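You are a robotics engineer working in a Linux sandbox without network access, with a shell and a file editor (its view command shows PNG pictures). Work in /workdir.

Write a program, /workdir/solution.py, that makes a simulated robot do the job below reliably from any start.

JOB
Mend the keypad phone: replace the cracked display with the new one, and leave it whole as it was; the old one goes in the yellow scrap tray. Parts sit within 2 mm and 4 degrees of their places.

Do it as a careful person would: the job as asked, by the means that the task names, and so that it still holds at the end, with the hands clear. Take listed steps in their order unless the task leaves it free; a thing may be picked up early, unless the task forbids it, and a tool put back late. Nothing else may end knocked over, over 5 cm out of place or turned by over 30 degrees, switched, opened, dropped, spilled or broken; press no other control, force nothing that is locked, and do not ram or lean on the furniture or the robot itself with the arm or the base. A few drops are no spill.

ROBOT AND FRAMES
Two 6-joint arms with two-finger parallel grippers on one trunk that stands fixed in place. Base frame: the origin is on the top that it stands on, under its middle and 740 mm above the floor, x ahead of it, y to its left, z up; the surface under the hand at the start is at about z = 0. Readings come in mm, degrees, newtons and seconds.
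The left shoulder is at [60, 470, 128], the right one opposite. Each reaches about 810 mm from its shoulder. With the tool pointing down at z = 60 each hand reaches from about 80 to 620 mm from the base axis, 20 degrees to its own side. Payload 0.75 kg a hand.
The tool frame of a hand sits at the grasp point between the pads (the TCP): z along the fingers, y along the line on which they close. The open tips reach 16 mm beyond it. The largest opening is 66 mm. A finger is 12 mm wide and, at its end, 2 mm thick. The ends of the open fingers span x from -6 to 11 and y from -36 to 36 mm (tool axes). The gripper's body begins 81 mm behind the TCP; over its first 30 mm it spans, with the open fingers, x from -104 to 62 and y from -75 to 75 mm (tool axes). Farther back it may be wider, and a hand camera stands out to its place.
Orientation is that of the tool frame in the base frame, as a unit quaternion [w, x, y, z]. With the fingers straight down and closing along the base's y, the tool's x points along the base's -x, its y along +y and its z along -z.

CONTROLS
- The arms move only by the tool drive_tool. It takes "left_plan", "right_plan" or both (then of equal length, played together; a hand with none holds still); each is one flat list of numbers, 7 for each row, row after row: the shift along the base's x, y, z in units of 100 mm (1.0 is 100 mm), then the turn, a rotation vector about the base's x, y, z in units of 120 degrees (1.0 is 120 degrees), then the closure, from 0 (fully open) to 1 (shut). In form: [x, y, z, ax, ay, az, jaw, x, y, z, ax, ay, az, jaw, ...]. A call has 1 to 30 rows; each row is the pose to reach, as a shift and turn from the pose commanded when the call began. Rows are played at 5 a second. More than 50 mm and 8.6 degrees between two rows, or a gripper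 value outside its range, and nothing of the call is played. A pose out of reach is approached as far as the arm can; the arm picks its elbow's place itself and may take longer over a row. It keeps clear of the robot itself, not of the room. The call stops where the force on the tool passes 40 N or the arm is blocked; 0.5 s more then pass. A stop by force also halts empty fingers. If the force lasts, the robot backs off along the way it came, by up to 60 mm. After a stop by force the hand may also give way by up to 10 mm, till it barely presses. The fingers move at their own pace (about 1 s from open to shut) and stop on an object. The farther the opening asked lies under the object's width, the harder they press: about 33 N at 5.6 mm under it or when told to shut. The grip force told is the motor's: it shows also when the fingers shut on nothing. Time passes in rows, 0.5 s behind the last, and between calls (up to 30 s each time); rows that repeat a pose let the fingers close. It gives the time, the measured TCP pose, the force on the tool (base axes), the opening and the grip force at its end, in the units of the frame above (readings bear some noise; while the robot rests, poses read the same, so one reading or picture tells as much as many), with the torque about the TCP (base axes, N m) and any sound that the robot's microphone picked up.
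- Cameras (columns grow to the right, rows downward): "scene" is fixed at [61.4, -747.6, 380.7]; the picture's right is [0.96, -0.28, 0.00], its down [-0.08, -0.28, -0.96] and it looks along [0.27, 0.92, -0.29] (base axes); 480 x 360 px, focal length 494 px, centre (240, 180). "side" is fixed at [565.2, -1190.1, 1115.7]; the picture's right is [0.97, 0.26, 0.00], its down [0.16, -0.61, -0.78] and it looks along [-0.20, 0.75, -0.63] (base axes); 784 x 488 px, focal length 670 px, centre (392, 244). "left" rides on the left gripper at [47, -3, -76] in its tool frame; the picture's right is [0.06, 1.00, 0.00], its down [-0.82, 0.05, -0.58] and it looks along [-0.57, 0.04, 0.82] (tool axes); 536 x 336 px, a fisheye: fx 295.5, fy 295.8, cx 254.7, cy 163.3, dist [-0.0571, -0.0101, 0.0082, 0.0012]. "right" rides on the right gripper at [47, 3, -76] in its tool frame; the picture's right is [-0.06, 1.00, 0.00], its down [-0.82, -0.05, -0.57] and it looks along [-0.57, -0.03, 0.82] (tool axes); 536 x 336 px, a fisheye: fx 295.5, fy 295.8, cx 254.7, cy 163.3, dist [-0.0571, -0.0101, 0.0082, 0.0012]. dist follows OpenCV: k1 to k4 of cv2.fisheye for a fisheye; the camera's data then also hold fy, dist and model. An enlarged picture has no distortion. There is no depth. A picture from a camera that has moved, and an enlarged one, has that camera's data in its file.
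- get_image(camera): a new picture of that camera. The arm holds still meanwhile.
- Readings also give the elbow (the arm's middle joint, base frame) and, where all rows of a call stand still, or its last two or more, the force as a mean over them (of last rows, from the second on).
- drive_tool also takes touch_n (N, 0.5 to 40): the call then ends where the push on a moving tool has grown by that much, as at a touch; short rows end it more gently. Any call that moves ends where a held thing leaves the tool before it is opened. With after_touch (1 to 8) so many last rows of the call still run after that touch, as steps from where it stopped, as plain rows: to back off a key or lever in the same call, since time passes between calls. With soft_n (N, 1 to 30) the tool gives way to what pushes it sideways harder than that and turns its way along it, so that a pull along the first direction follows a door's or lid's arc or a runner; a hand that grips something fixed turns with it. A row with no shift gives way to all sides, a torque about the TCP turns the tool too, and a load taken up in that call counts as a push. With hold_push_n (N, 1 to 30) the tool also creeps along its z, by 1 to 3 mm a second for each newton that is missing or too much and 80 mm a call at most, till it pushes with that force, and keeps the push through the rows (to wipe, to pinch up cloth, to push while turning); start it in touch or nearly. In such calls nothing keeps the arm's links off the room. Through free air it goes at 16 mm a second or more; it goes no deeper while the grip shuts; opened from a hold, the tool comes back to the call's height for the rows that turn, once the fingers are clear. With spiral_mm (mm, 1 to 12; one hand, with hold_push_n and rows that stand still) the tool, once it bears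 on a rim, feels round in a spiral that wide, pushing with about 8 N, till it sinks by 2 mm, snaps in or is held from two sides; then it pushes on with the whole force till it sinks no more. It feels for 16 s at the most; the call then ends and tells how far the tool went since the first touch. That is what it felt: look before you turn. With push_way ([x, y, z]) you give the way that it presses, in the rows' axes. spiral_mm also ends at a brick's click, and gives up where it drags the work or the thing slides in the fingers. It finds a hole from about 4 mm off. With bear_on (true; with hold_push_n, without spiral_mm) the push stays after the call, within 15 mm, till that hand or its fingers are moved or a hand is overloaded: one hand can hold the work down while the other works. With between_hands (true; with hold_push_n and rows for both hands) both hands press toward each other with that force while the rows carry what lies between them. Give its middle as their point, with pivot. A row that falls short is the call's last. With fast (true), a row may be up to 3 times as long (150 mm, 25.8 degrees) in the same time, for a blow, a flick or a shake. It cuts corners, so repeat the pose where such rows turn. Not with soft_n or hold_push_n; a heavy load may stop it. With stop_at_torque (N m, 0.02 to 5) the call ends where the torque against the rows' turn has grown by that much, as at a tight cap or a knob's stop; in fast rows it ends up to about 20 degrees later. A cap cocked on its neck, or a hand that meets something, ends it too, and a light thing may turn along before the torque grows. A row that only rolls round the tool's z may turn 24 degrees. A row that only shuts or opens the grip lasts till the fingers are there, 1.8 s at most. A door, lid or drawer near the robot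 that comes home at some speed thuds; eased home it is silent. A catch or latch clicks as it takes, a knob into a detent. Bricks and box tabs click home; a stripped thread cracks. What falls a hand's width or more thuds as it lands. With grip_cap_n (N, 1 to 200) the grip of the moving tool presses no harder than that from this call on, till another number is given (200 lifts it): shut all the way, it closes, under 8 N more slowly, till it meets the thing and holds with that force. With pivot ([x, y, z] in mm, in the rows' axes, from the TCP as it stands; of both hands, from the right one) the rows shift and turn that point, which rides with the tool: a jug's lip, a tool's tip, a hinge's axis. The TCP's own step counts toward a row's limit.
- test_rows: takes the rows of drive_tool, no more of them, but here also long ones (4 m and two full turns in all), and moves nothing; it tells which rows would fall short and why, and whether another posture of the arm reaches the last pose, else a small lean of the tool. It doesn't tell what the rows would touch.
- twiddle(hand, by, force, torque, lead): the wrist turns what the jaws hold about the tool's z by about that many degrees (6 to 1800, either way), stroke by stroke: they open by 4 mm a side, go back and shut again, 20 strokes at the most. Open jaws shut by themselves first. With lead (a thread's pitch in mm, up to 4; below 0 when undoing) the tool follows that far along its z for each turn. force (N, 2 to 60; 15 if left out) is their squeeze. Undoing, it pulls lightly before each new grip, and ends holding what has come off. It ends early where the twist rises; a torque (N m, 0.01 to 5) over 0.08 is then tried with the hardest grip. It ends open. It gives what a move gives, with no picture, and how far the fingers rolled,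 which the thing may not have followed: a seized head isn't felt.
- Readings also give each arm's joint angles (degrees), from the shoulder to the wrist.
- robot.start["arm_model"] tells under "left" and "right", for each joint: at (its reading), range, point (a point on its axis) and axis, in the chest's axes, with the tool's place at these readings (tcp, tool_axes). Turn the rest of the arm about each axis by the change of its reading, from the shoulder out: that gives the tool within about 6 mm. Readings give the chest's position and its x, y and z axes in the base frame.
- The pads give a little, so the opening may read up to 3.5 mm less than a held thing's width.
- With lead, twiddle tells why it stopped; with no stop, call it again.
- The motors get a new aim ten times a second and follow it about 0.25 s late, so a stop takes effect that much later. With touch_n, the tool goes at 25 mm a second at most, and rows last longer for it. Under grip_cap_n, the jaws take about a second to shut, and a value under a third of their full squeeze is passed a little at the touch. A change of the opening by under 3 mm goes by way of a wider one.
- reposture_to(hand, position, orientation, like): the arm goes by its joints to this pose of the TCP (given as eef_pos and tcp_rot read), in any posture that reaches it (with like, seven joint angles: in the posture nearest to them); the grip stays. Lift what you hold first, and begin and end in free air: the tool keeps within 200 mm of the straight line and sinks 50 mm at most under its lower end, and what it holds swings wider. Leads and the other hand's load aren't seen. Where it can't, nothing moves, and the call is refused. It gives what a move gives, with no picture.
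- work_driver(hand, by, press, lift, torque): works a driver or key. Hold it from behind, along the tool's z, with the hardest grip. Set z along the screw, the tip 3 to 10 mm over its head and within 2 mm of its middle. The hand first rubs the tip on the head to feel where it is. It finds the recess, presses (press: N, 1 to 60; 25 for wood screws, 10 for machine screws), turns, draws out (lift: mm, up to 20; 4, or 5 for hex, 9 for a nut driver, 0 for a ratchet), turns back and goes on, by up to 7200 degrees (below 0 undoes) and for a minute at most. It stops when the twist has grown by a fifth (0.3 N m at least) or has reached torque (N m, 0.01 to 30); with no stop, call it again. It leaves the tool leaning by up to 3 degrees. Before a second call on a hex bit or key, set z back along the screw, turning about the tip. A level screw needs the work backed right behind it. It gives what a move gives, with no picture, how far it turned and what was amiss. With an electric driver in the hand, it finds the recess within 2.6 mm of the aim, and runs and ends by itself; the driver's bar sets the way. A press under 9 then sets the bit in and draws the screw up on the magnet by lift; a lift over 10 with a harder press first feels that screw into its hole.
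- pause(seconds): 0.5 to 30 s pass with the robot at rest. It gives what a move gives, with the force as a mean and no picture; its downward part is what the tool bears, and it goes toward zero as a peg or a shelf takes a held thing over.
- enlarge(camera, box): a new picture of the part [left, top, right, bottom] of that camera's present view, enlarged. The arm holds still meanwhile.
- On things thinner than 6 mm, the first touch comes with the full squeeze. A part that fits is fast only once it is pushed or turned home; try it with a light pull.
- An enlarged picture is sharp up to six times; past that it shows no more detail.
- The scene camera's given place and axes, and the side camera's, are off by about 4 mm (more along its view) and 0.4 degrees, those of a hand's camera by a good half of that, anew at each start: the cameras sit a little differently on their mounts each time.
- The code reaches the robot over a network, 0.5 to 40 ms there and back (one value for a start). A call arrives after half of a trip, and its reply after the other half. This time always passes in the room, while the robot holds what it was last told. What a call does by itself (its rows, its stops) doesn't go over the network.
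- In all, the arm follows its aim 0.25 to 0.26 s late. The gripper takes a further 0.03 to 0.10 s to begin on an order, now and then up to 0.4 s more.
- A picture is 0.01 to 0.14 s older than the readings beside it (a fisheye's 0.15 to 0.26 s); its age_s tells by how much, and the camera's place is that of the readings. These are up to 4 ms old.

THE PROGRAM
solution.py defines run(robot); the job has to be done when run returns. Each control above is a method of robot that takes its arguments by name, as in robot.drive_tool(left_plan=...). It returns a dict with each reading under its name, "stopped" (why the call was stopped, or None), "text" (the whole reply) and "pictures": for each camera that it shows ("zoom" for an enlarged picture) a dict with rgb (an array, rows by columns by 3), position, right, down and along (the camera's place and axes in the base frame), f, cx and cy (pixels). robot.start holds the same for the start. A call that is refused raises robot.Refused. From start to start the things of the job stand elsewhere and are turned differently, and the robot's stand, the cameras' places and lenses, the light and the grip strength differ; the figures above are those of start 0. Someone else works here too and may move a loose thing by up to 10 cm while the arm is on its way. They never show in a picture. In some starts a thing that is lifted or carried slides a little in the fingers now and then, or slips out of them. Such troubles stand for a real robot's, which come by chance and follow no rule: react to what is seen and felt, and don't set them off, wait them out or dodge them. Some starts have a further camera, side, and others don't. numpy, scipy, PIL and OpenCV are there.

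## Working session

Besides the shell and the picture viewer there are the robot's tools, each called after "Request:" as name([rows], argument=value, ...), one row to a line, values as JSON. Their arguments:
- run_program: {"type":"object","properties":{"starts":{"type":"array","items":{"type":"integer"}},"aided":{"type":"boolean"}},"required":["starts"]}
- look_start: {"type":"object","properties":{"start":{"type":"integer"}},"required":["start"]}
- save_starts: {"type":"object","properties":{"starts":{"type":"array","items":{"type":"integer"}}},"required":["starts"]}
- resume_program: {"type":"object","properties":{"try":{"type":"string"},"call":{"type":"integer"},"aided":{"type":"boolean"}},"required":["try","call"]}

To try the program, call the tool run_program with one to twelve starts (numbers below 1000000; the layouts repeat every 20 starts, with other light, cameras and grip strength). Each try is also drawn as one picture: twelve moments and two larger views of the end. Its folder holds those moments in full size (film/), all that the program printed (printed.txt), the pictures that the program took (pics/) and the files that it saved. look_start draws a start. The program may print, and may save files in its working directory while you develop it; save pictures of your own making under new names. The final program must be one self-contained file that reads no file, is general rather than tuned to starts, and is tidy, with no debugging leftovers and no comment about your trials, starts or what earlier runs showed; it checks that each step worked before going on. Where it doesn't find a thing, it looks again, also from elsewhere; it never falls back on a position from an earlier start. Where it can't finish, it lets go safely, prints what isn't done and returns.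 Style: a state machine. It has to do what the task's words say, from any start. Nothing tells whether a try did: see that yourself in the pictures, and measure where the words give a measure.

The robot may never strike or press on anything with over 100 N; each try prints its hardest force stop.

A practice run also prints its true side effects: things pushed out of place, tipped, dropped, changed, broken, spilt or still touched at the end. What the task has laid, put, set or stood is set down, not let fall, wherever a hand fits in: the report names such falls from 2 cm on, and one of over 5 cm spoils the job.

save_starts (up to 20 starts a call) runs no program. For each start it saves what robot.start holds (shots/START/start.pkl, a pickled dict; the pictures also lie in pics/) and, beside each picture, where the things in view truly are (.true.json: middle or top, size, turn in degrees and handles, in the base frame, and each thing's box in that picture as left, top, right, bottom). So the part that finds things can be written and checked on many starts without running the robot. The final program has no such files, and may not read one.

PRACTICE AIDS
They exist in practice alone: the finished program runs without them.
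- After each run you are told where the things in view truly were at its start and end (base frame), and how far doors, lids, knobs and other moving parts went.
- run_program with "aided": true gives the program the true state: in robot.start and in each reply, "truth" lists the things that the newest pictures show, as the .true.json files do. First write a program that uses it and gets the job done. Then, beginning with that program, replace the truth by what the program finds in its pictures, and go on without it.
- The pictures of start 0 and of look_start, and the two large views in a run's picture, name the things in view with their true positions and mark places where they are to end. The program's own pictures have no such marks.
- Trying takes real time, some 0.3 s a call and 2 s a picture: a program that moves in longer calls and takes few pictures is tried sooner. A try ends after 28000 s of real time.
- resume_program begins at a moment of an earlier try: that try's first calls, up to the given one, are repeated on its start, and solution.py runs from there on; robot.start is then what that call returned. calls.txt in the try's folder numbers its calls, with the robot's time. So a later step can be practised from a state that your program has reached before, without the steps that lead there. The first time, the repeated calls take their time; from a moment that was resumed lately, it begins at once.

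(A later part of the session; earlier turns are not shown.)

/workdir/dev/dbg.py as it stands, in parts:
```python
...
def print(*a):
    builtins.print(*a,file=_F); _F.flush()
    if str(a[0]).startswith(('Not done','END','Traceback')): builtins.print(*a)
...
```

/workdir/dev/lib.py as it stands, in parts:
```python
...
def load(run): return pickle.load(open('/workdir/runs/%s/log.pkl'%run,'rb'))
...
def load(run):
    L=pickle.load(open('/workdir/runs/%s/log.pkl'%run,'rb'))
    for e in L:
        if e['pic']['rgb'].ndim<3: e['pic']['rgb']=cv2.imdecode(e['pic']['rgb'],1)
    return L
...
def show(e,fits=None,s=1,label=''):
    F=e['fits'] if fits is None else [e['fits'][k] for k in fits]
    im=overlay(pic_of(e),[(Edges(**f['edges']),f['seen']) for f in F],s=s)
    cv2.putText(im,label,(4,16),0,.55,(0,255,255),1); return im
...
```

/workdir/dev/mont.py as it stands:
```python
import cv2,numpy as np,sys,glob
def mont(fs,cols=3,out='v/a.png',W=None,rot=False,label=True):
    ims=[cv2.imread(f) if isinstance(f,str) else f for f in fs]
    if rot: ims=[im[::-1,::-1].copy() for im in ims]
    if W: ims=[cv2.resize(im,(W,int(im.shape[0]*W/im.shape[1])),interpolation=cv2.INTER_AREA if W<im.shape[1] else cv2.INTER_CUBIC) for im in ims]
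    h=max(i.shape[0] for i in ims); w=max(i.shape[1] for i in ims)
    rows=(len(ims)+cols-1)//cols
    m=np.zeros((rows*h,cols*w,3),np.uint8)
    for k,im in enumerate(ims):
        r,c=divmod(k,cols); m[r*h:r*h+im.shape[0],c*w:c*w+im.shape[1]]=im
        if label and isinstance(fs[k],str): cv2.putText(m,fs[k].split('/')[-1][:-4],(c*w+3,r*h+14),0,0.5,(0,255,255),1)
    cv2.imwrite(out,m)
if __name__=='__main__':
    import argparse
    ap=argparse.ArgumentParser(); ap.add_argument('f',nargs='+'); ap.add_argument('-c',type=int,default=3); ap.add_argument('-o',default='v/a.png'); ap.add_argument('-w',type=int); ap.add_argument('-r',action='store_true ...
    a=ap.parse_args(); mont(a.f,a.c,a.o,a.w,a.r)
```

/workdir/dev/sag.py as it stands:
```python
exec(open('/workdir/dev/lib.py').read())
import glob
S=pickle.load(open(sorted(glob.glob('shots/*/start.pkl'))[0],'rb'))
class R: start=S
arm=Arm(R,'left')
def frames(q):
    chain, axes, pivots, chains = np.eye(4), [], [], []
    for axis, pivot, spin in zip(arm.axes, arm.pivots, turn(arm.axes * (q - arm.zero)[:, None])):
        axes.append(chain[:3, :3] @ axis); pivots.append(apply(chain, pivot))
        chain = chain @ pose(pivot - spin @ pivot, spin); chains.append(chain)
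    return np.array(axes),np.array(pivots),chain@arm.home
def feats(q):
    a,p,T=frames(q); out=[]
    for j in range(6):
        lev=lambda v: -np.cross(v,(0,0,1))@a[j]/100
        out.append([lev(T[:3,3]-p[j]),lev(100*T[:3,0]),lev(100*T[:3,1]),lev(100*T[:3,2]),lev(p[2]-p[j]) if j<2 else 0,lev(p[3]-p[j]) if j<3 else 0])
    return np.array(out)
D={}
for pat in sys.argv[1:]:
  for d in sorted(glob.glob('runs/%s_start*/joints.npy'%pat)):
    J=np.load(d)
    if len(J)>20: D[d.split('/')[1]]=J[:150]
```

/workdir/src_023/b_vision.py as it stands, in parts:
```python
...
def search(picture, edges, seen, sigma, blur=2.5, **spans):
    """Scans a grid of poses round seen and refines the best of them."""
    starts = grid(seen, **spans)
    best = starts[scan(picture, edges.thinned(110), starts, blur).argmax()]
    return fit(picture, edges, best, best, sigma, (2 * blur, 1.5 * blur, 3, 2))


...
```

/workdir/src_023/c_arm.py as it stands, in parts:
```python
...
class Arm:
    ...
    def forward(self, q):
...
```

```bash
cd /workdir && cat > /tmp/a.py <<'E'
exec(open('/workdir/dev/sag.py').read())
for name,J in D.items():
    if name.endswith(('35','39','54')): J=J[:45]
    q,aim,d=J[:,:6],J[:,6:12],J[:,12:18]
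    A=[];y=[];jj=[]
    for k in range(len(q)):
        T,Jac=arm.forward(q[k]); Ji=np.linalg.inv(Jac); F=feats(q[k])
        for j in range(6):
            if d[k,j]:
                r=np.zeros(22); r[j]=1; r[6+j]=-d[k,j]; r[12:15]=Ji[j,:3]; r[15:18]=Ji[j,3:]@T[:3,:3]
                if j==1: r[18]=F[j,0]-4; r[19]=F[j,4]
                if j==2: r[20]=F[j,0]-3
                A.append(r); y.append(q[k,j]-aim[k,j]); jj.append(j)
    A,y,jj=np.array(A),np.array(y),np.array(jj)
    pri=np.diag(1/np.r_[[1]*6,[1]*6,[10]*3,[2]*3,[1]*4]**2)*0.04
    c=np.linalg.solve(A.T@A+pri,A.T@y); e=y-A@c
    print(name[4:],'sag',c[:6],'slack',c[6:12],'dp',c[12:15],'e',c[15:18],'g',c[18:21]); print('     rms',np.array([e[jj==j].std() for j in range(6)]))
    S0=json.load(open('runs/%s/pics/000_left.json'%name))
E
python /tmp/a.py 025; head -c 600 runs/025_start34/calls.txt; grep -n "tcp_rot\|eef_pos" -r runs/025_start34/printed.txt | head
```

```text
start22 sag [-0.05  0.63  0.32 -0.01  0.1  -0.  ] slack [0.3  0.64 0.39 0.12 0.11 0.27] dp [-0.87 -0.11  4.9 ] e [ 0.68 -0.77  0.01] g [ 0.07  0.27 -0.06]
     rms [0.16 0.14 0.17 0.16 0.2  0.2 ]
start23 sag [-0.01  0.39  0.79 -0.   -0.2   0.  ] slack [0.35 0.53 0.36 0.15 0.1  0.22] dp [-0.72 -0.12  5.22] e [ 0.6  -0.75 -0.  ] g [-0.19  0.4   0.33]
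     rms [0.1  0.13 0.19 0.17 0.21 0.21]
start27 sag [ 0.01  0.46  0.78 -0.05 -0.12  0.01] slack [0.29 0.57 0.45 0.09 0.08 0.39] dp [ 0.   -0.63  5.58] e [ 0.27 -0.95 -0.03] g [-0.04  0.33  0.26]
     rms [0.14 0.14 0.19 0.21 0.18 0.22]
start31 sag [-0.01  0.44  0.31 -0.04  0.24 -0.01] slack [0.25 0.71 0.38 0.16 0.04 0.27] dp [ 0.43 -0.72  6.62] e [ 0.85 -0.99  0.03] g [ 0.1   0.31 -0.29]
     rms [0.12 0.17 0.23 0.17 0.22 0.23]
start34 sag [ 0.06 -0.13  0.78 -0.04  0.02  0.02] slack [0.31 0.7  0.43 0.1  0.03 0.24] dp [ 0.07 -0.25  6.21] e [ 1.03 -0.79 -0.03] g [-0.2   0.61 -0.02]
     rms [0.13 0.15 0.25 0.15 0.24 0.24]
start35 sag [ 0.01  0.29  0.48 -0.05  0.03 -0.02] slack [0.37 0.66 0.42 0.16 0.13 0.28] dp [0.   0.21 8.55] e [ 0.88 -1.01  0.09] g [-0.15  0.52  0.  ]
     rms [0.08 0.2  0.29 0.13 0.24 0.15]
start37 sag [ 0.04  0.46  0.16 -0.04  0.53 -0.  ] slack [0.34 0.69 0.45 0.13 0.09 0.36] dp [ 0.42 -0.04  3.44] e [ 0.75 -0.88 -0.  ] g [ 0.24  0.19 -0.24]
     rms [0.11 0.14 0.19 0.12 0.17 0.19]
start39 sag [-0.03  0.19  0.38 -0.01  0.13 -0.  ] slack [0.29 0.71 0.48 0.17 0.14 0.38] dp [-0.43  0.44  6.05] e [ 0.87 -0.8  -0.  ] g [-0.27  0.62 -0.01]
     rms [0.12 0.15 0.18 0.12 0.15 0.19]
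start46 sag [ 0.02 -1.03  1.71  0.   -0.84 -0.  ] slack [0.32 0.79 0.56 0.05 0.05 0.27] dp [ 1.02 -1.69 11.94] e [ 0.95 -0.82 -0.01] g [-1.13  1.56  0.74]
     rms [0.11 0.2  0.29 0.16 0.25 0.2 ]
start54 sag [-0.01  0.55  0.07 -0.04  0.59 -0.01] slack [0.37 0.66 0.41 0.15 0.06 0.28] dp [-0.31 -0.53  4.56] e [ 0.55 -1.18  0.04] g [ 0.18  0.18 -0.3 ]
     rms [0.09 0.17 0.25 0.14 0.2  0.17]
1 3.6 s drive_tool
2 4.7 s drive_tool
3 10.6 s drive_tool
4 10.6 s enlarge
5 11.9 s drive_tool
6 13.6 s drive_tool
7 13.6 s enlarge
8 19.7 s drive_tool
9 19.7 s enlarge
10 22.8 s drive_tool
11 22.8 s enlarge
12 25.0 s drive_tool
13 27.9 s drive_tool
14 27.9 s enlarge
15 31.4 s drive_tool
16 31.4 s enlarge
17 32.8 s drive_tool
18 35.1 s drive_tool
19 37.0 s drive_tool
20 37.0 s enlarge
21 39.4 s drive_tool
22 41.5 s drive_tool
23 43.6 s drive_tool
24 45.0 s drive_tool
25 47.7 s drive_tool
26 47.7 s enlarge
27 49.0 s drive_tool
28 55.6 s drive_tool
29 56.5 s drive_tool
30 56.5 s enlarge
31 59.0 
```

```bash
cd /workdir && cat > dev/seg.sh <<'E'
#!/bin/bash
# seg.sh run t0 t1 : compact log between two times
python - "$@" <<'P'
import sys,re
run,t0,t1=sys.argv[1],float(sys.argv[2]),float(sys.argv[3]); t=0
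for l in open('/workdir/runs/%s/log.txt'%run):
    m=re.search(r'(?:go |t=|>> )(\d+\.?\d*)',l)
    if m: t=float(m[1])
    if t0<=t<=t1 and 'stops so far: 1\']' not in l and not re.search(r'#\d+ jig',l):
        l=re.sub(r' err \[.*','',l.rstrip()); l=re.sub(r'(-?\d+\.\d+|-?\d+\.)(?=[ \]])',lambda m:'%.1f'%float(m[0]),l); l=re.sub(r' +',' ',l).replace('[ ','[').replace(' ]',']').replace('-0.0','0').replace('.0 ',' ').replace('.0]',']')
        print(l[:210])
P
E
chmod +x dev/seg.sh; dev/seg.sh 025_start35 308 392
```

```text
 go 309.4 [-106.3 71.1 23.7] miss [-0.2 0.5 -0.1 0.1 0 0.2] F [-0.2 -0.2 -1.9] w 46.8
 #44 battery c n133 s1 at [-105.9 71.7 19.1 0.5 -0.8 90.3]
 T: new display [0, 26, 24] y0 t0; circuit board [0, 0, 29] y0 t0; battery frame [0, -17, 30] y0 t0; battery cover [-104, 72, 27] y90 t0; cracked display [76, 156, 6] y0 t0; scrap tray [75, 156, 12] y257 t0
FIT_IN battery cover home t=309
 go 311.6 [-106.5 71.7 45.5] miss [0.7 0.5 0.1 0 0 0.2] F [-0.8 0 -1.9] w 46.8
 go 319.2 [0 0.6 45.5] miss [0.8 0.8 -4.3 0 2 -0.2] F [-1.4 4.5 1.2] w 46.8
 go 321.2 [0 0.6 39.5] miss [5.9 2.3 -0.3 -0.3 0.2 0.8] F [3 -5.7 -0.4] w 46.8
 #45 battery c n134 s1 at [5.8 2.2 34.7 -0.2 0.2 0.8]
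 >> 323.6 ['heard: pop']
 go 323.6 [0 0.6 30] miss [3.5 0.9 4.8 -0.4 -0.3 0.5] F [0.6 -1.1 5.6] w 46.8
 #46 battery c n133 s1 at [3.5 0.8 30.5 -0.4 -0.1 0.4]
 go 325.8 [-2.8 -0.1 31] miss [5.3 1.2 3.2 -0.4 0.1 0.5] F [1.1 -0.8 6] w 46.8
 #47 battery c n133 s1 at [2.4 0.5 29.8 -0.4 0.4 0.1]
 go 328.1 [-4 -0.5 30.9] miss [5.5 1.4 4 -0.3 -0.3 0.7] F [1.6 -1.4 6.1] w 46.8
 #48 battery c n133 s1 at [1.6 0.2 30.6 -0.4 0 0.2]
 go 330.1 [-4 -0.8 30.7] miss [5 1.3 3.9 -0.3 -0.1 0.6] F [0.1 1.1 5.1] w 46.8
 #49 battery c n133 s1 at [1.1 -0.1 30.2 -0.3 0.3 -0.1]
 go 332.1 [-4 -0.8 30.8] miss [2.2 1.1 2.2 -0.1 -0.2 0.2] F [0.6 2.6 1.7] w 46.8
 #50 battery c n133 s1 at [-1.7 -0.3 28.6 -0.1 0.1 -0.3]
 go 334 [-2.8 -0.4 29] miss [1.4 0.3 3.8 -0.4 -0.4 0.1] F [1.2 -2.3 10] w 46.8
 #51 battery c n133 s1 at [-1.3 -0.8 28.5 -0.1 -0.1 -0.1]
 go 335.8 [-1.7 0.1 28.9] miss [0.3 -0.3 4 -0.4 -0.2 0.2] F [-1.2 3.1 5] w 46.8
 #52 battery c n133 s1 at [-1.3 -0.8 28.6 -0.1 0 0]
 go 338.2 [0 0.5 48.8] miss [1.3 2 -1.3 0.1 0.3 0.3] F [-0.8 0.3 -2.5] w 46.8
 go 340.2 [0 0.5 39.3] miss [1.5 2 -0.3 0 0.1 0.3] F [0.3 -0.3 0.4] w 46.8
 #53 battery c n132 s1 at [1.5 2 34.8 -0.1 0.1 0.4]
 go 342.6 [0 0.5 29.8] miss [0.7 -0.1 2.8 -0.2 0.1 -0.1] F [1 -1 5] w 46.8
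 #54 battery c n133 s1 at [0.6 -0.2 28.2 -0.1 0.1 -0.1]
 go 344.4 [-0.4 0.8 28.8] miss [0.2 -0.1 0.4 0.2 -0.1 0.1] F [1 0.4 1.6] w 46.8
 #55 battery c n133 s1 at [-0.1 0.3 24.9 0.6 0 0.1]
 go 346.3 [-0.4 0.4 25.2] miss [0.4 -0.2 2.1 -0.1 0.2 -0.2] F [0.5 -0.4 5.1] w 46.8
 #56 battery c n133 s1 at [-0.1 -0.3 23 0.2 0.3 -0.2]
PUSH battery cover home t=346
 go 348.1 [-0.1 0.2 21.2] miss [0.2 0.5 5.1 0.1 0.1 0] F [-1.1 2.5 11.1] w 46.8
 go 350.1 [-0.1 0.2 17.2] miss [0.2 0.5 9.1 0 0.2 0] F [-1.7 3.4 14.9] w 46.8
 go 352.2 [-0.1 0.2 13.2] miss [0.2 0.5 13.1 -0.4 -0.1 0.1] F [0.2 5.4 16.7] w 46.8
 go 357.4 [0.7 1.1 51.5] miss [-0.2 0.5 -2.1 0.1 0.1 0.3] F [0.4 0.5 -1.8] w 61.9
CHECK battery cover home t=357
 go 360.5 [0.5 1.2 58] miss [-0.5 0.4 -1.2 0.1 0.1 0] F [-0.2 -0.2 -1.3] w 65.8
 go 362.6 [0.2 38.1 68.1] miss [1.2 -1.5 2.4 -0.2 0 0.2] F [2.5 -5.3 -0.1] w 65.8
 #57 battery c n178 s1 at [-0.1 -0.1 22 0 0.1 -0.2]
 T: new display [0, 26, 24] y0 t0; battery cover [0, 0, 29] y0 t0; scrap tray [75, 156, 12] y257 t0
FINISH battery cover home t=363
PRESS battery cover home t=363
 go 370 [0 0 58] miss [-0.4 1.1 -1.8 0.1 0.1 -0.1] F [-2.3 5.8 -0.5] w 0.5
 go 371.7 [0 0 46] miss [-1 1.2 -2.8 0.2 0.2 0.4] F [-0.4 2 1] w 0.5
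 go 373.9 [0 0 31] miss [-0.4 0 4.2 -0.1 0 0] F [-0.2 0.3 7.3] w 0.5
 go 375.8 [0 0 26] miss [-0.4 0 9.1 -0.2 0 0] F [-1 3.4 13.4] w 0.5
 go 378.2 [0 0 20] miss [-0.4 0 15.1 -0.5 -0.2 0] F [-1.8 5.5 18.5] w 0.5
 go 380.9 [0 0 14] miss [-0.4 0.1 21.1 -0.7 -0.3 -0.1] F [-4.6 13 21] w 0.5
 go 383.7 [0 0 61] miss [0.4 -0.2 0.9 0.1 -0.1 0.3] F [-0.8 1.7 -1.4] w 0.5
Setback: the catch of the battery cover did not take
PLAN battery cover home t=384
FIND_GOAL battery cover aside t=384
 go 389 [-45 135 190] miss [1.3 -1.7 7 -0.7 0.1 0.2] F [1.2 -2.2 -0.2] w 65.5
FIND_PART battery cover aside t=389
```

```bash
cd /workdir && dev/seg.sh 025_start35 612 765 | cut -c1-150
```

```text
 go 615.5 [-103.8 90.5 24.5] miss [0.1 -1.2 1.6 -0.2 0.1 0.1] F [-0.3 -0.1 -1.6] w 46.8
 #85 battery c n132 s1 at [-104.9 89.3 20.8 0.3 -0.7 90.3]
 T: new display [0, 26, 24] y0 t0; circuit board [0, 0, 29] y0 t0; block battery [0, -19, 31] y1 t0; battery frame [0, -17, 30] y1 t0; battery cover [
FIT_IN battery cover home t=616
 go 617.7 [-103.8 89.3 46.3] miss [0.9 -0.6 0.9 -0.2 0 0] F [-0.1 0.8 -2.7] w 46.8
 go 625.4 [0 -1.2 46.3] miss [0.1 -1.4 -4.1 -0.6 2.3 -0.1] F [0.2 0.1 0.1] w 46.8
 go 627.4 [0 -1.2 40.3] miss [7.7 4.8 -1 0.3 -0.3 0.6] F [2.9 -5.8 -0.3] w 46.8
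 #86 battery c n132 s1 at [7.7 4.9 34 0.4 -0.3 0.6]
 >> 630 ['heard: pop']
 go 630 [0 -1.2 30.8] miss [6.6 2.3 7.3 -0.4 -0.6 0.6] F [1.6 0.3 6.4] w 46.8
 #87 battery c n132 s1 at [6.8 2.1 32.7 -0.5 -0.5 0.6]
 >> 632.6 ['heard: snap']
 go 632.6 [-4 -2.9 34] miss [0.7 0.6 1.9 0.2 0 -0.2] F [-0.6 3.8 -0.4] w 46.8
 #88 battery c n132 s1 at [-3.3 -1.1 30.8 -1.1 0.4 -0.7]
 go 634.5 [-1.5 -2 32.4] miss [-0.3 -0.1 2.1 -0.3 -0.1 -0.3] F [0.2 -4.2 5] w 46.8
 #89 battery c n132 s1 at [-1.8 -1.2 29.4 -1.6 0.3 -0.2]
 go 636.3 [-0.2 -1.4 31.3] miss [-0.1 0.1 2.4 0 -0.3 0.2] F [0.2 -2.2 4.3] w 46.8
 #90 battery c n131 s1 at [-0.2 0 28.6 0.5 0 0.7]
 go 638.1 [-0.1 -1.3 29.3] miss [0.1 0.1 1.7 -0.1 -0.1 0] F [0.6 -1.3 0.8] w 46.8
 #91 battery c n131 s1 at [0.1 0.3 26.1 1.7 0.1 0]
 go 640 [0.1 -1.2 28] miss [0 0 0.7 -0.2 0 -0.1] F [0.6 -1.8 4.4] w 46.8
 #92 battery c n131 s1 at [0.1 0.2 23.8 1.6 0.2 -0.1]
 go 641.8 [0.1 -1.7 24.8] miss [0.1 0.4 3.7 -0.2 0.1 -0.1] F [-2.6 4.5 2.1] w 46.8
 #93 battery c n131 s1 at [0.2 0.2 23.6 1.6 0.2 0]
 go 644.4 [0 -1.4 49.4] miss [0.7 2.1 -0.7 0.2 0.2 -0.3] F [1.9 -6.2 -0.2] w 46.8
 go 646.4 [0 -1.4 39.9] miss [-0.1 2.5 -1.6 0.6 0.2 0.2] F [-0.9 2.8 -0.1] w 46.8
 #94 battery c n131 s1 at [-0.2 2.7 33.4 0.6 0.2 0.2]
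 go 649 [0 -1.3 30.5] miss [3.7 1 4.7 -0.4 -0.5 -0.1] F [-1.4 4.4 3.3] w 46.8
 #95 battery c n132 s1 at [3.9 1.1 30.3 1.1 -0.3 0]
 go 651.2 [-3.1 -2.2 31.3] miss [4.8 1.4 3.4 -0.3 -0.2 0.1] F [-0.2 3.6 0.9] w 46.8
 #96 battery c n132 s1 at [1.8 0.8 29.8 2 0 0.1]
 go 654.7 [-1.4 -0.4 31.5] miss [0.4 -2.9 7.3 -0.7 0.1 0.2] F [0.8 -6 2.3] w 46.8
 #97 battery c n132 s1 at [-1 -1.8 34 1.8 0.1 -0.9]
 go 657.2 [-0.7 1 35] miss [1.1 -0.2 3.8 -0.6 -0.2 0] F [1.1 -3.7 0.2] w 46.8
 #98 battery c n132 s1 at [0.5 2.4 33.9 2 0 -0.3]
 go 660.7 [-2.8 1.4 34.8] miss [2.3 -1 3.2 -0.6 -0.3 -0.4] F [2.2 -3.8 -0.9] w 46.8
 #99 battery c n132 s1 at [-0.4 1.9 33.1 2 0 1.5]
 go 663.4 [-3.2 -0.3 39.2] miss [3.1 -0.1 5.9 -0.4 -0.5 -0.3] F [1.8 -3.3 2.3] w 46.8
 #100 battery c n132 s1 at [0 1.1 40.3 2.1 -0.3 0.8]
 go 665.2 [-3.2 -1.2 41.3] miss [3 0.6 3.8 -0.5 -0.4 -0.3] F [0.8 2 2.2] w 46.8
 #101 battery c n132 s1 at [-0.1 0.8 40.3 2.1 -0.2 0.2]
 go 667.2 [0 -1.5 49.4] miss [1.4 0.6 0.8 0.1 0.2 -0.3] F [1.8 -5.6 0] w 46.8
 go 669.2 [0 -1.5 39.9] miss [1.9 -0.1 4.7 -0.7 -0.1 -0.1] F [-0.3 -1.2 4.6] w 46.8
 #102 battery c n131 s1 at [1.9 0.1 39.9 2.3 -0.4 0]
 go 672 [0 -1.8 30.3] miss [2.5 -1.4 12.2 -1 -0.4 -0.3] F [0 -2.1 4.6] w 46.8
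 #103 battery c n132 s1 at [2.7 -0.7 38.1 5.3 -0.8 -0.2]
 go 674 [-2.2 -1.2 38.9] miss [4 -1.8 3.3 -0.8 -0.4 -0.2] F [2 -1.7 7.3] w 46.8
 #104 battery c n130 s1 at [2 -0.4 37.8 5.5 -0.9 0.1]
 >> 676 ['heard: pop']
 go 676 [-3.8 -0.8 38.6] miss [3.8 -0.6 3.8 -0.5 -0.1 0] F [1.7 -3 2.3] w 46.8
 #105 battery c n132 s1 at [0.1 1.1 38.1 5.5 -0.5 0.2]
 go 677.9 [-3.9 -1.7 38.8] miss [3.8 0.2 3.4 -0.5 -0.2 0.2] F [0.7 -0.4 4.2] w 46.8
 #106 battery c n132 s1 at [0.1 1.1 38 5.4 -0.7 0.2]
 go 679.7 [-4 -2.5 38.8] miss [3.7 0.3 3.9 -0.2 -0.1 0.3] F [0.2 3 1.2] w 46.8
 #107 battery c n132 s1 at [-0.1 0.4 38.4 5.8 -0.5 0.1]
 go 681.5 [-3.9 -2.9 39.2] miss [3.6 0 2.9 -0.5 -0.2 0.1] F [1.2 -0.3 8.1] w 46.8
 #108 battery c n130 s1 at [-0.1 -0.3 37.8 5.4 -0.7 -0.1]
 go 683.4 [-3.8 -2.6 38.5] miss [3.3 -0.2 3.6 -0.6 -0.1 0.1] F [0.5 0.1 5.4] w 46.8
 #109 battery c n130 s1 at [-0.3 -0.2 37.9 5.3 -0.6 -0.1]
 go 686 [-0.1 -2.3 49] miss [0.1 0.5 0.4 -0.2 0.1 -0.7] F [1.3 -3.7 -1] w 46.8
 go 688 [-0.1 -2.3 39.5] miss [0.6 -0.8 6.5 -0.7 0 -0.4] F [-0.6 1.4 8.2] w 46.8
 #110 battery c n132 s1 at [0.7 -0.6 41.7 1.6 -0.1 -0.3]
 go 691 [-0.1 -2.5 29.9] miss [3.7 -4.4 10.5 -1.4 0 0.1] F [1.1 -1.4 11.6] w 46.8
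 #111 battery c n69 s0.5 at [2.7 -4.4 38.8 3.6 -0.2 -1.3]
 #111 battery c* n132 s1 at [3.8 -3.3 36.6 7.7 -0.7 0.6]
 go 694.3 [-3.1 0.1 37] miss [6.7 -3.6 3.8 -1.1 -0.2 0.9] F [6.7 -12.8 -1.4] w 46.8
 #112 battery c n132 s1 at [3.8 0.3 37 8 -0.9 0.9]
 go 696.5 [-4.1 -0.1 37.4] miss [8.1 -3.1 4.2 -1.2 -0.6 0.6] F [6.7 -12.2 -2.8] w 46.8
 #113 battery c n132 s1 at [4.5 0.5 37.8 7.9 -1.3 -0.1]
 go 698.8 [-4.1 -0.5 38.2] miss [7.9 -2.8 3.9 -1.3 -0.4 1] F [7.9 -13.4 -2.7] w 46.8
 #114 battery c n132 s1 at [4.2 0.3 38.3 7.8 -1.2 0.4]
 go 701 [-4.1 -0.8 38.7] miss [8.4 -2.4 3.3 -1.2 -0.7 0.8] F [5.8 -9 -2] w 46.8
 #115 battery c n132 s1 at [4.9 0.6 38.2 7.9 -1.5 -0.1]
 go 703.2 [-4.1 -1.2 38.7] miss [8.3 -2.1 3.6 -1.3 -0.5 1] F [5 -8.8 -0.9] w 46.8
 #116 battery c n132 s1 at [4.6 0.3 38.4 7.8 -1.2 0.1]
 go 705.4 [-4.1 -1.5 38.8] miss [8.2 -1.8 3.2 -1.4 -0.4 1.1] F [4.2 -6.9 1.9] w 46.8
 #117 battery c n132 s1 at [4.5 0.3 38.2 7.7 -1.1 0.1]
 go 708.5 [-0.2 -3.5 48.8] miss [4.7 2.5 -0.9 0.2 0.4 0.6] F [2.8 -4.6 -0.6] w 46.8
 go 710.4 [-0.2 -3.5 39.3] miss [4.5 1.1 4.3 -0.4 0 0.3] F [0.8 2.1 9.1] w 46.8
 #118 battery c n129 s1 at [4.5 1.6 39.3 5.4 0 0.3]
 go 714.4 [-0.2 -3.7 30.3] miss [7.3 0.7 11.3 -0.9 0 0.4] F [-1.3 9.3 16.8] w 47.1
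 #119 battery c n127 s1 at [7.5 1.8 37.7 5.2 -1.6 1.2]
 go 717 [-4.3 -5.2 38.5] miss [10.3 2.1 3.5 -0.6 0 1.1] F [3.8 0.7 8] w 47.1
 #120 battery c n126 s1 at [6.5 1.9 38.1 5.3 -1.7 0.9]
 go 719.7 [-4.3 -6.7 38.9] miss [9.7 3.6 3 -0.1 0.1 0.8] F [0.4 11.5 9.5] w 47.1
 #121 battery c n129 s1 at [5.9 2 38.1 5.5 -1.7 -0.1]
 go 722.2 [-4.3 -7.7 39] miss [9.8 4.6 3 -0.2 0.3 1] F [1.4 7.4 10.8] w 47.1
 #122 battery c n129 s1 at [5.9 2 38.2 5.3 -1.4 0.1]
 go 724.8 [-4.3 -7.7 39] miss [9.8 4.5 3 -0.1 0.2 1] F [0.3 11.2 9] w 47.1
 #123 battery c n129 s1 at [5.9 1.9 38.2 5.4 -1.5 0.1]
 go 727.2 [-4.3 -7.7 39] miss [9.7 4.6 3 0.1 0.2 0.8] F [-0.4 9.4 9] w 47.1
 #124 battery c n129 s1 at [5.8 2.1 38.2 5.5 -1.5 -0.1]
 go 729.9 [-4.3 -7.7 39] miss [10.1 4.6 2.9 -0.2 0.1 0.9] F [0.6 7.6 11.2] w 47.1
 #125 battery c n129 s1 at [6.3 2 38.1 5.2 -1.6 0]
 go 732.5 [-0.3 -4.8 48.8] miss [7 2.9 -2.2 0.5 0.1 0.5] F [3.6 -2.1 -0.7] w 47.1
Setback: the battery cover did not go into its seat
RECOVER battery cover home t=732
 go 734.6 [6.7 -1.8 54.6] miss [-1.1 -0.1 -2.1 0.2 0.6 -0.3] F [1 -1.4 -2] w 46.8
 #126 battery c n127 s1 at [5.7 2.7 48.2 -0.6 1 0.1]
LAY battery cover aside t=735
 go 736.6 [5.4 -1.9 45.2] miss [-2.2 -1.3 2.4 -0.3 0.2 -0.6] F [0 0.4 7.1] w 46.8
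 >> 743.2 ['heard: pop']
 go 744.4 [-100.4 89.7 45.2] miss [-4.1 -3.8 4.1 -1.3 -1.7 -0.9] F [0.1 -4.3 -1.5] w 46.8
 #127 battery c n130 s1 at [-106.8 85.5 45.2 -12.2 -8.1 88.3]
 go 747.4 [-101.5 89.8 15.6] miss [1.6 3.8 -2 0.9 -0.1 0.4] F [-0.2 1.7 0.1] w 46.8
 go 749.7 [-99.9 89.7 -0.1] miss [0.8 0.3 11.3 -0.2 -0.9 0] F [-4.6 10.4 24.7] w 46.8
 go 754.6 [-98.7 88.6 37.8] miss [-0.1 -1.1 1.9 -0.4 0 -0.3] F [-0.1 -0.7 -1.7] w 61.9
CHECK battery cover aside t=755
 go 758.1 [-98.8 87.3 58] miss [-1.5 -1.5 1.7 -0.2 0.4 -0.5] F [0.5 1 -2.1] w 65.8
 go 760.8 [-140.3 90 58] miss [2.1 -1.9 1.2 -0.6 -0.5 0.2] F [-0.3 2.9 -0.1] w 65.8
 #128 battery c n175 s1 at [-101.6 91.8 7.9 4.9 -4.5 89.7]
 T: new display [0, 27, 25] y0 t0; circuit board [0, 1, 30] y0 t0; block battery [-58, -29, 6] y22 t8; battery frame [-2, -15, 31] y7 t0; battery cove
PLAN battery cover aside t=761
FIND_GOAL battery cover home t=761
FIND_PART battery cover home t=762
 go 763.6 [-139.6 92 58] miss [0.5 -2 4.9 -0.8 0 -0.1] F [-1 -3.7 -0.2] w 65.8
 #129 battery c n175 s1 at [-102 92 8 5.1 -4.5 89.7]
 T: new display [0, 27, 25] y0 t0; circuit board [0, 1, 30] y0 t0; block battery [-58, -29, 6] y22 t8; battery frame [-2, -15, 31] y7 t0; battery cove
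PICK battery cover home t=764
```

```bash
cd /workdir && grep -c "in picture" runs/02[1-5]*/log.txt | grep -v ":0"; dev/seg.sh 025_start39 283 400 | cut -c1-170 | head -60
```

```text
 go 283.3 [-3.6 -10.4 58] miss [0.5 -0.8 -0.8 0 0 -0.1] F [0.3 -1 -1.4] w 65.9
 go 285.6 [0 32.2 65.8] miss [1.8 -0.5 0.2 0.1 0 -0.6] F [2.9 -4.5 -0.6] w 65.9
 #42 board wit n271 s0.9 at [-0.2 -0.2 25.6 -0.2 0 -0.3]
 whole board wit True
 T: new display [0, 26, 24] y0 t0; circuit board [0, 0, 29] y0 t0; block battery [0, -20, 31] y0 t0; battery frame [0, -17, 30] y0 t0; battery cover [-114, 60, 7] y89 t0;
FINISH board with frame and battery home t=286
PLAN board with frame and battery home t=286
FIND_GOAL battery cover home t=286
FIND_PART battery cover home t=287
 go 291.4 [-145.7 77 58] miss [0 -0.2 4.7 -0.6 -1.6 -0.2] F [0.9 -2.4 0.3] w 65.9
 #43 battery c n0 s0 at [-108.2 76.6 -1.2 1.9 -0.3 89.8]
 #43 battery c* n174 s1 at [-110 76.6 -0.7 0.8 -1.5 89.8]
 #43 battery c n174 s1 at [-110 76.6 -0.7 0.8 -1.5 89.8]
 T: new display [0, 26, 24] y0 t0; circuit board [0, 0, 29] y0 t0; block battery [0, -20, 31] y0 t0; battery frame [0, -17, 30] y0 t0; battery cover [-114, 60, 7] y89 t0;
PICK battery cover home t=291
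 go 297.1 [-110.2 76.1 58] miss [4.7 1.9 -2.7 0.4 -1.4 -0.5] F [-0.7 4.4 0] w 57.0
 go 299.2 [-110.2 76.1 19.3] miss [0.9 1.3 -0.6 0.1 -0.4 -0.1] F [0.5 0 1.5] w 57.0
 #44 battery c n0 s0 at [-110.9 76 0.1 0 -1.6 90.1]
 #44 battery c* n137 s1 at [-109.9 70.7 -0.8 0.3 -1.6 90.1]
 #44 battery c n137 s1 at [-109.9 70.7 -0.8 0.3 -1.6 90.1]
 go 303.9 [-110 70.6 4.2] miss [0.3 -4 2.1 -0.7 -0.1 0.5] F [0.1 1 1.3] w 57.0
 go 305.8 [-110.2 70.3 16.2] miss [0.1 0.5 0.2 0.1 0 -0.5] F [-1.1 0.1 -2.3] w 57.0
 go 307.9 [-110 70.6 4.2] miss [-0.3 -4.3 6.7 -1.3 -0.3 -0.3] F [-0.3 -2 9.2] w 57.3
 go 309.6 [-110.2 70.3 16.2] miss [0.6 2.6 -2.6 0.3 -0.2 0.1] F [-0.7 1.2 -1.9] w 57.0
 go 311.6 [-110 70.6 4.2] miss [0.8 -4.7 5.6 -1.5 -0.3 0.1] F [-0.2 -2.9 11.2] w 57.9
 go 313.5 [-110.2 70.3 16.2] miss [0.1 3.2 -2.1 0.8 -0.1 -0.1] F [-1.2 0 -2.5] w 57.0
 go 315.4 [-110 70.6 4.2] miss [0.6 -4.8 5.3 -1.3 -0.3 -0.1] F [0.6 -5.3 12.6] w 58.2
 go 317.4 [-110.2 70.3 16.2] miss [-0.2 5.5 -5.8 1.5 -0.1 -0.2] F [0.3 1 -0.9] w 57.0
 go 319.3 [-110 70.6 4.2] miss [-1.7 8.2 -3.7 2.2 0.7 -0.1] F [-0.7 6.2 15] w 55.4
 go 321.6 [-110.2 70.3 16.2] miss [0.8 -1.5 -4.8 0 -0.4 -0.1] F [0.1 -1.7 -0.9] w 57.0
 go 323.5 [-110 70.6 4.2] miss [0.1 -0.3 -4.8 -0.1 -0.1 -0.1] F [-0.3 0 8.9] w 57.0
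 go 325.9 [-110.2 70.3 16.2] miss [0.2 1.3 -4.8 0.4 -0.1 0] F [0.4 1.4 -2] w 57.0
 go 327.8 [-110 70.6 4.2] miss [-0.1 2.5 -4.4 0.9 0 -0.2] F [-0.4 0.9 8.5] w 56.3
 go 330.1 [-110.2 70.3 16.2] miss [0.3 0.5 -3.5 0.7 0.1 0] F [-0.4 0.8 -2.6] w 57.0
 go 332 [-110 70.6 4.2] miss [0 0.9 -4.6 0.6 0.1 -0.1] F [0.6 1.3 8.2] w 56.3
 go 334.4 [-110.2 70.3 16.2] miss [0.9 0.7 -2.1 0.1 -0.2 0.2] F [0.3 0.5 -2.1] w 57.0
 go 336.3 [-110 70.6 4.2] miss [-0.2 1.2 -4.4 0.2 0 0] F [-0.1 0 1] w 57.0
 go 338.6 [-110.2 70.3 16.2] miss [0.7 0.3 -0.9 0.1 -0.1 0] F [-0.5 -0.1 -1.7] w 57.0
 go 340.7 [-110 70.6 4.2] miss [-0.7 1.7 -2.6 0 0 -0.2] F [1.2 0.2 1.4] w 57.0
 go 342.9 [-110.2 70.3 16.2] miss [0.7 -0.3 0.2 0.1 -0.1 0] F [-0.2 0.3 -1.4] w 57.0
 T: new display [0, 26, 24] y0 t0; circuit board [0, 0, 29] y0 t0; block battery [0, -20, 31] y0 t0; battery frame [0, -17, 30] y0 t0; battery cover [-114, 60, 7] y89 t0;
Setback: the fingers did not get down beside the battery cover
RECOVER battery cover home t=343
 go 345.6 [-109.5 70 58] miss [0.4 -0.7 0.7 0 0 0] F [-0.5 -0.6 -2.5] w 57.0
PLAN battery cover home t=346
FIND_GOAL battery cover home t=346
FIND_PART battery cover home t=347
 go 349.4 [-147.9 70.6 58] miss [1.4 -0.7 -0.5 0.2 -0.2 0] F [0.1 -3 -0.6] w 65.9
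 #45 battery c n0 s0 at [-110.3 68.7 -1.4 0.6 -1.6 89.1]
 #45 battery c* n0 s0 at [-110.3 78.2 -8.1 4.1 3.8 88.5]
 #45 battery c n0 s0 at [-110.6 78.2 -7.2 4.5 4.5 88.4]
 go 357.3 [-110 105.7 100] miss [0 0.5 1.7 0.1 1.9 -0.1] F [-0.2 -4.1 -0.8] w 65.9
 #46 battery c* n0 s0 at [-76.2 17.7 -53.6 -52.3 -1.1 -93.9]
 #46 battery c n0 s0 at [-72.2 12.1 -63.1 -46.3 -12.4 -91.4]
 #46 battery c* n0 s0 at [-74 19.5 -56.2 8.5 36.9 73.8]
 #46 battery c n0 s0 at [-70.5 16.1 -61.5 0.9 29.2 79.1]
 #46 battery c* n78 s0.5 at [-59.8 15.8 -58.9 -54.8 12 -98.1]
 #46 battery c n79 s0.5 at [-60.3 14.6 -59.7 -57 9.8 -96.5]
 #46 battery c* n0 s0 at [-55.2 18.8 -58.5 21.7 34.3 65.8]
 #46 battery c n0 s0 at [-54.5 14.8 -64.7 20.1 34.3 67]
```

```bash
cd /workdir && dev/seg.sh 025_start54 240 345 | cut -c1-230 | grep -v '\*' | head -70
```

```text
 go 240.9 [-89.8 0.1 42.4] miss [0.8 -0.2 -1.3 -0.3 0.1 0.2] F [0.2 -0.1 -2.5] w 39.7
 go 247.2 [0.2 -12.9 42.4] miss [1.8 0.2 -3.5 -0.7 1.7 -0.3] F [-1.2 7.1 -0.6] w 39.7
 go 249.2 [0.2 -12.9 36.9] miss [6.4 3.8 -2 0.1 0.2 1.1] F [2.4 -4.8 0.6] w 39.7
 #37 board wit n128 s0.6 at [5.8 3.9 33.5 0.3 -0.2 1.4]
 go 252.1 [0.2 -12.9 27.6] miss [-0.7 0.3 1.8 0.1 0.4 0.2] F [-0.8 0.7 1.2] w 39.7
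 #38 board wit n135 s0.6 at [-0.9 0.3 27.9 0.2 0.2 0.2]
 >> 254.3 ['heard: snap']
 go 254.3 [0.8 -13.3 25.7] miss [-0.6 0.4 2 0.1 0.1 -0.1] F [-3.1 1.2 3] w 39.7
 #39 board wit n125 s0.6 at [0 0 26.1 -0.2 -0.1 -0.2]
PUSH board with frame and battery home t=254
 go 258.6 [0.3 -13.5 52.3] miss [0.4 -1.1 2.8 -0.2 0 0] F [0.6 -3.1 -1.2] w 54.6
CHECK board with frame and battery home t=259
 go 262.3 [-0.1 31.9 65.6] miss [2 -1.8 5.5 -0.5 -0.2 -0.3] F [0.9 -6.4 0.5] w 65.6
 #40 board wit n151 s0.5 at [-0.2 -0.2 25.8 -0.1 -0.2 -0.2]
 #40 board wit n151 s0.5 at [-0.2 -0.2 25.8 -0.1 -0.3 -0.2]
 go 267.5 [-0.1 25.4 100] miss [-0.3 0.6 2.1 0 0.2 -0.1] F [-0.9 2 -1.5] w 65.6
 #41 battery n122 s1 at [-0.2 -19.7 28.1 0.2 -0.3 0]
 #41 battery n0 s0 at [-0.2 -25.9 27.8 -0.5 -0.3 180]
 #41 battery n100 s0.8 at [-0.7 -20.9 30.4 -10.3 3.2 -1.5]
 #41 battery n0 s0 at [-0.5 -22.4 30.3 2.5 25.3 177.2]
 #41 battery n122 s1 at [-0.2 -19.7 28.1 0.2 -0.3 0]
 #41 battery n0 s0 at [-0.4 -22.3 30.3 0.8 25.2 177.6]
 #41 battery n122 s1 at [-0.2 -19.7 28.1 0.2 -0.3 0]
 #41 battery n0 s0 at [-0.5 -22.3 30.4 3 25.2 177.1]
 #41 battery n88 s0.8 at [-0.3 -16.7 28.5 -16.5 0.9 -0.8]
 #41 battery n0 s0 at [-0.2 -25.6 25.1 1.8 -32 -176.8]
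 #41 battery n122 s1 at [-0.2 -19.7 28.1 0.2 -0.3 0]
 #41 battery n0 s0 at [-0.2 -25.9 27.8 -0.5 -0.3 180]
 go 273.9 [-0.2 -11.7 65.1] miss [-0.2 -0.2 -1 0.1 0.2 0.2] F [-2 5.1 -0.7] w 65.6
 #42 battery n122 s1 at [-0.3 -19.8 28.7 -0.2 -0.4 -0.1]
 go 276.3 [-0.2 31.8 65.6] miss [-0.1 -0.4 0.9 0.1 0.3 -0.1] F [2.6 -4.5 0] w 65.6
 #43 board wit n152 s0.5 at [-0.2 -0.3 25.8 -0.1 -0.3 -0.2]
 #43 board wit n152 s0.5 at [-0.2 -0.3 25.8 -0.1 -0.3 -0.2]
 go 280.4 [-0.2 -3.8 65.7] miss [0 1.1 -0.3 -0.2 0.1 0.3] F [-2.2 5.3 -0.4] w 65.6
 #44 frame wit n145 s0.9 at [-0.2 -17.8 27.3 -0.2 -0.2 -0.2]
 whole frame wit True
 T: new display [0, 26, 24] y0 t0; circuit board [-102, 2, 3] y91 t0; block battery [0, -20, 31] y0 t0; battery frame [0, -17, 30] y0 t0; battery cover [-103, 72, 7] y91 t0; scrap tray [104, 215, 12] y0 t0
PLAN board with frame and battery home t=280
FIND_GOAL frame with battery aside t=280
 go 284.9 [-45 135 190] miss [1.3 -0.1 6.2 -0.6 -0.1 -0.1] F [0.8 -3.3 -0.4] w 65.6
FIND_PART frame with battery aside t=285
 go 288.8 [-0.2 -3.8 65.7] miss [-2.8 0.6 -6 0.3 0.3 0.1] F [-2.5 4.7 -1] w 65.6
 #46 frame wit n145 s0.9 at [-0.2 -17.8 27.3 -0.1 -0.1 -0.1]
 whole frame wit True
 T: new display [0, 26, 24] y0 t0; circuit board [-102, 2, 3] y91 t0; block battery [0, -20, 31] y0 t0; battery frame [0, -17, 30] y0 t0; battery cover [-103, 72, 7] y91 t0; scrap tray [104, 215, 12] y0 t0
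PICK frame with battery aside t=289
 go 292.2 [-0.3 -17.8 58] miss [-0.5 -1.8 -0.7 -0.3 -0.1 0] F [-2.3 6.1 -0.8] w 49.6
 go 294.1 [-0.3 -17.8 44] miss [-1.1 -1 -0.6 -0.2 0.1 -0.2] F [0.1 0 0.9] w 49.6
 #47 frame wit n128 s0.8 at [-0.3 -17.7 27.4 -0.2 -0.2 -0.1]
 go 296.4 [-0.3 -17.7 29.1] miss [-0.2 -0.1 1.2 -0.2 0.2 0] F [-0.6 0 2.9] w 49.6
 go 298.3 [-0.3 -17.6 41.1] miss [0.4 -0.3 -0.6 0.2 0 0.3] F [0.6 0.9 -2] w 49.6
 go 300.4 [-0.3 -17.7 29.1] miss [-0.2 -0.5 -0.2 -0.1 0.1 0] F [0.4 -0.4 1.4] w 49.6
 T: new display [0, 26, 24] y0 t0; circuit board [-102, 2, 3] y91 t0; block battery [0, -20, 31] y0 t0; battery frame [0, -17, 30] y0 t0; battery cover [-103, 72, 7] y91 t0; scrap tray [104, 215, 12] y0 t0
Setback: the fingers did not close on the frame with battery
RECOVER frame with battery aside t=302
 go 303.8 [-0.5 -18.5 24.7] miss [0 -0.1 3.9 0 0 0] F [0.8 0.2 10.2] w 33.0
 go 308.4 [1.5 -18.5 58] miss [-0.6 -0.1 -3.6 0.1 0.2 0.2] F [-0.9 -0.5 -2.4] w 41.0
PLAN frame with battery aside t=308
FIND_GOAL frame with battery aside t=308
 go 313.4 [-45 135 190] miss [1.2 -0.3 5.5 -0.5 -0.1 -0.1] F [1.4 -3.7 1.9] w 65.9
FIND_PART frame with battery aside t=313
 go 317.3 [-0.2 -3.7 65.8] miss [-1 1.4 -5.6 0.5 0.3 0.3] F [-2.5 5.4 -1.1] w 65.9
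 #49 frame wit n141 s0.9 at [-0.2 -17.9 27.4 0 -0.1 -0.3]
 whole frame wit True
 T: new display [0, 26, 24] y0 t0; circuit board [-102, 2, 3] y91 t0; block battery [0, -20, 31] y0 t0; battery frame [0, -17, 30] y0 t0; battery cover [-103, 72, 7] y91 t0; scrap tray [104, 215, 12] y0 t0
PICK frame with battery aside t=317
 go 320.7 [-0.2 -17.9 58] miss [-1.9 -0.5 -1.5 -0.2 0 0.1] F [-2.2 6.6 -1.2] w 49.9
 go 322.6 [-0.2 -17.9 44.1] miss [-1.3 -0.3 -0.6 -0.1 0 -0.2] F [-0.3 0.4 1.1] w 49.9
 #50 frame wit n122 s0.8 at [-0.2 -17.8 27.4 -0.2 -0.3 -0.2]
 #50 frame wit n122 s0.8 at [-0.2 -17.8 27.4 -0.2 -0.3 -0.2]
```

```bash
cd /workdir && dev/seg.sh 025_start54 219 241 | cut -c1-200; dev/seg.sh 025_start39 53 72 | cut -c1-170; python - <<'E'
exec(open('dev/lib.py').read())
L=load('025_start39'); M=load('025_start54')
mont([show(L[i],[-1],1,'39#%d'%i) for i in (43,44,45)]+[show(M[i],[-1],1,'54#%d'%i) for i in (34,35,36)],3,W=450)
E
```

```text
FIND_PART board with frame and battery home t=219
 go 223.3 [-134.1 -0.3 58] miss [0.1 1.9 1.6 0.4 -2.1 0.1] F [1.1 -1.5 -0.4] w 65.9
 #34 board wit n247 s0.8 at [-101.8 -1.1 -0.3 -0.8 -0.7 91]
 whole board wit True
 T: new display [0, 26, 24] y0 t0; circuit board [-102, 5, 3] y91 t0; block battery [-83, 5, 5] y92 t1; battery frame [-85, 5, 3] y92 t1; battery cover [-103, 72, 7] y91 t0
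PICK board with frame and battery home t=223
 go 227.2 [-90.1 -0.9 58] miss [5.8 0.2 -1.1 0.5 -2.1 -0.8] F [-1.3 4.3 -0.5] w 49.9
 go 229.5 [-90.1 -0.9 15.1] miss [1.3 0.2 0 0.3 0 0.1] F [-0.1 -0.6 2.2] w 49.9
 #35 board wit n167 s0.8 at [-103.1 1.1 0.4 -0.9 1.9 90.7]
 #35 board wit* n168 s0.8 at [-103.1 1.1 0.4 -0.9 1.9 90.7]
 #35 board wit n167 s0.8 at [-103.1 1.1 0.5 -1 2 90.7]
 go 234.2 [-91.1 1.1 -3] miss [0.9 -0.5 3.8 -0.3 -0.1 0.2] F [1.3 -4.1 0.9] w 50.2
 go 237.9 [-90 0.4 14.8] miss [0.2 -0.3 -1.1 0 0 0.1] F [0 0.1 -2.8] w 39.7
 #36 board wit n134 s0.6 at [-102.8 -0.3 12.4 -1.1 0.6 90.6]
 #36 board wit* n139 s0.6 at [-102.8 -0.2 12.2 -1 0.1 90.6]
 T: new display [0, 26, 24] y0 t0; circuit board [-102, 2, 3] y91 t0; block battery [-82, 3, 18] y91 t0; battery frame [-85, 3, 16] y91 t0; battery cover [-103, 72, 7] y91 t0; scrap tray [104, 215, 12
FIT_IN board with frame and battery home t=238
 go 240.9 [-89.8 0.1 42.4] miss [0.8 -0.2 -1.3 -0.3 0.1 0.2] F [0.2 -0.1 -2.5] w 39.7
 go 58.7 [-105.3 70 44] miss [0.9 -1.2 3.3 -0.4 -1.8 -0.2] F [0.2 -3.6 0] w 47.0
 #9 battery c n128 s1 at [-103.7 68.5 44.1 -1.6 -0.8 89.8]
 go 61.3 [-105.2 70 15] miss [-4.2 0.4 -1.1 0.3 -0.2 0.5] F [-0.5 -0.5 0.5] w 47.0
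 go 63.6 [-105.2 70 -1] miss [-2.1 0 4.1 -0.2 0.1 0.3] F [-1.6 1 13.3] w 47.0
 go 68.4 [-107.8 70 28.5] miss [-0.2 -0.9 0.8 -0.2 0.1 0.2] F [0.3 -0.2 -2.7] w 61.8
CHECK battery cover aside t=68
 go 72 [-108.5 68.5 58] miss [-0.1 -0.8 0.2 -0.2 0 0.2] F [0.3 -0.3 -1.8] w 65.9
```

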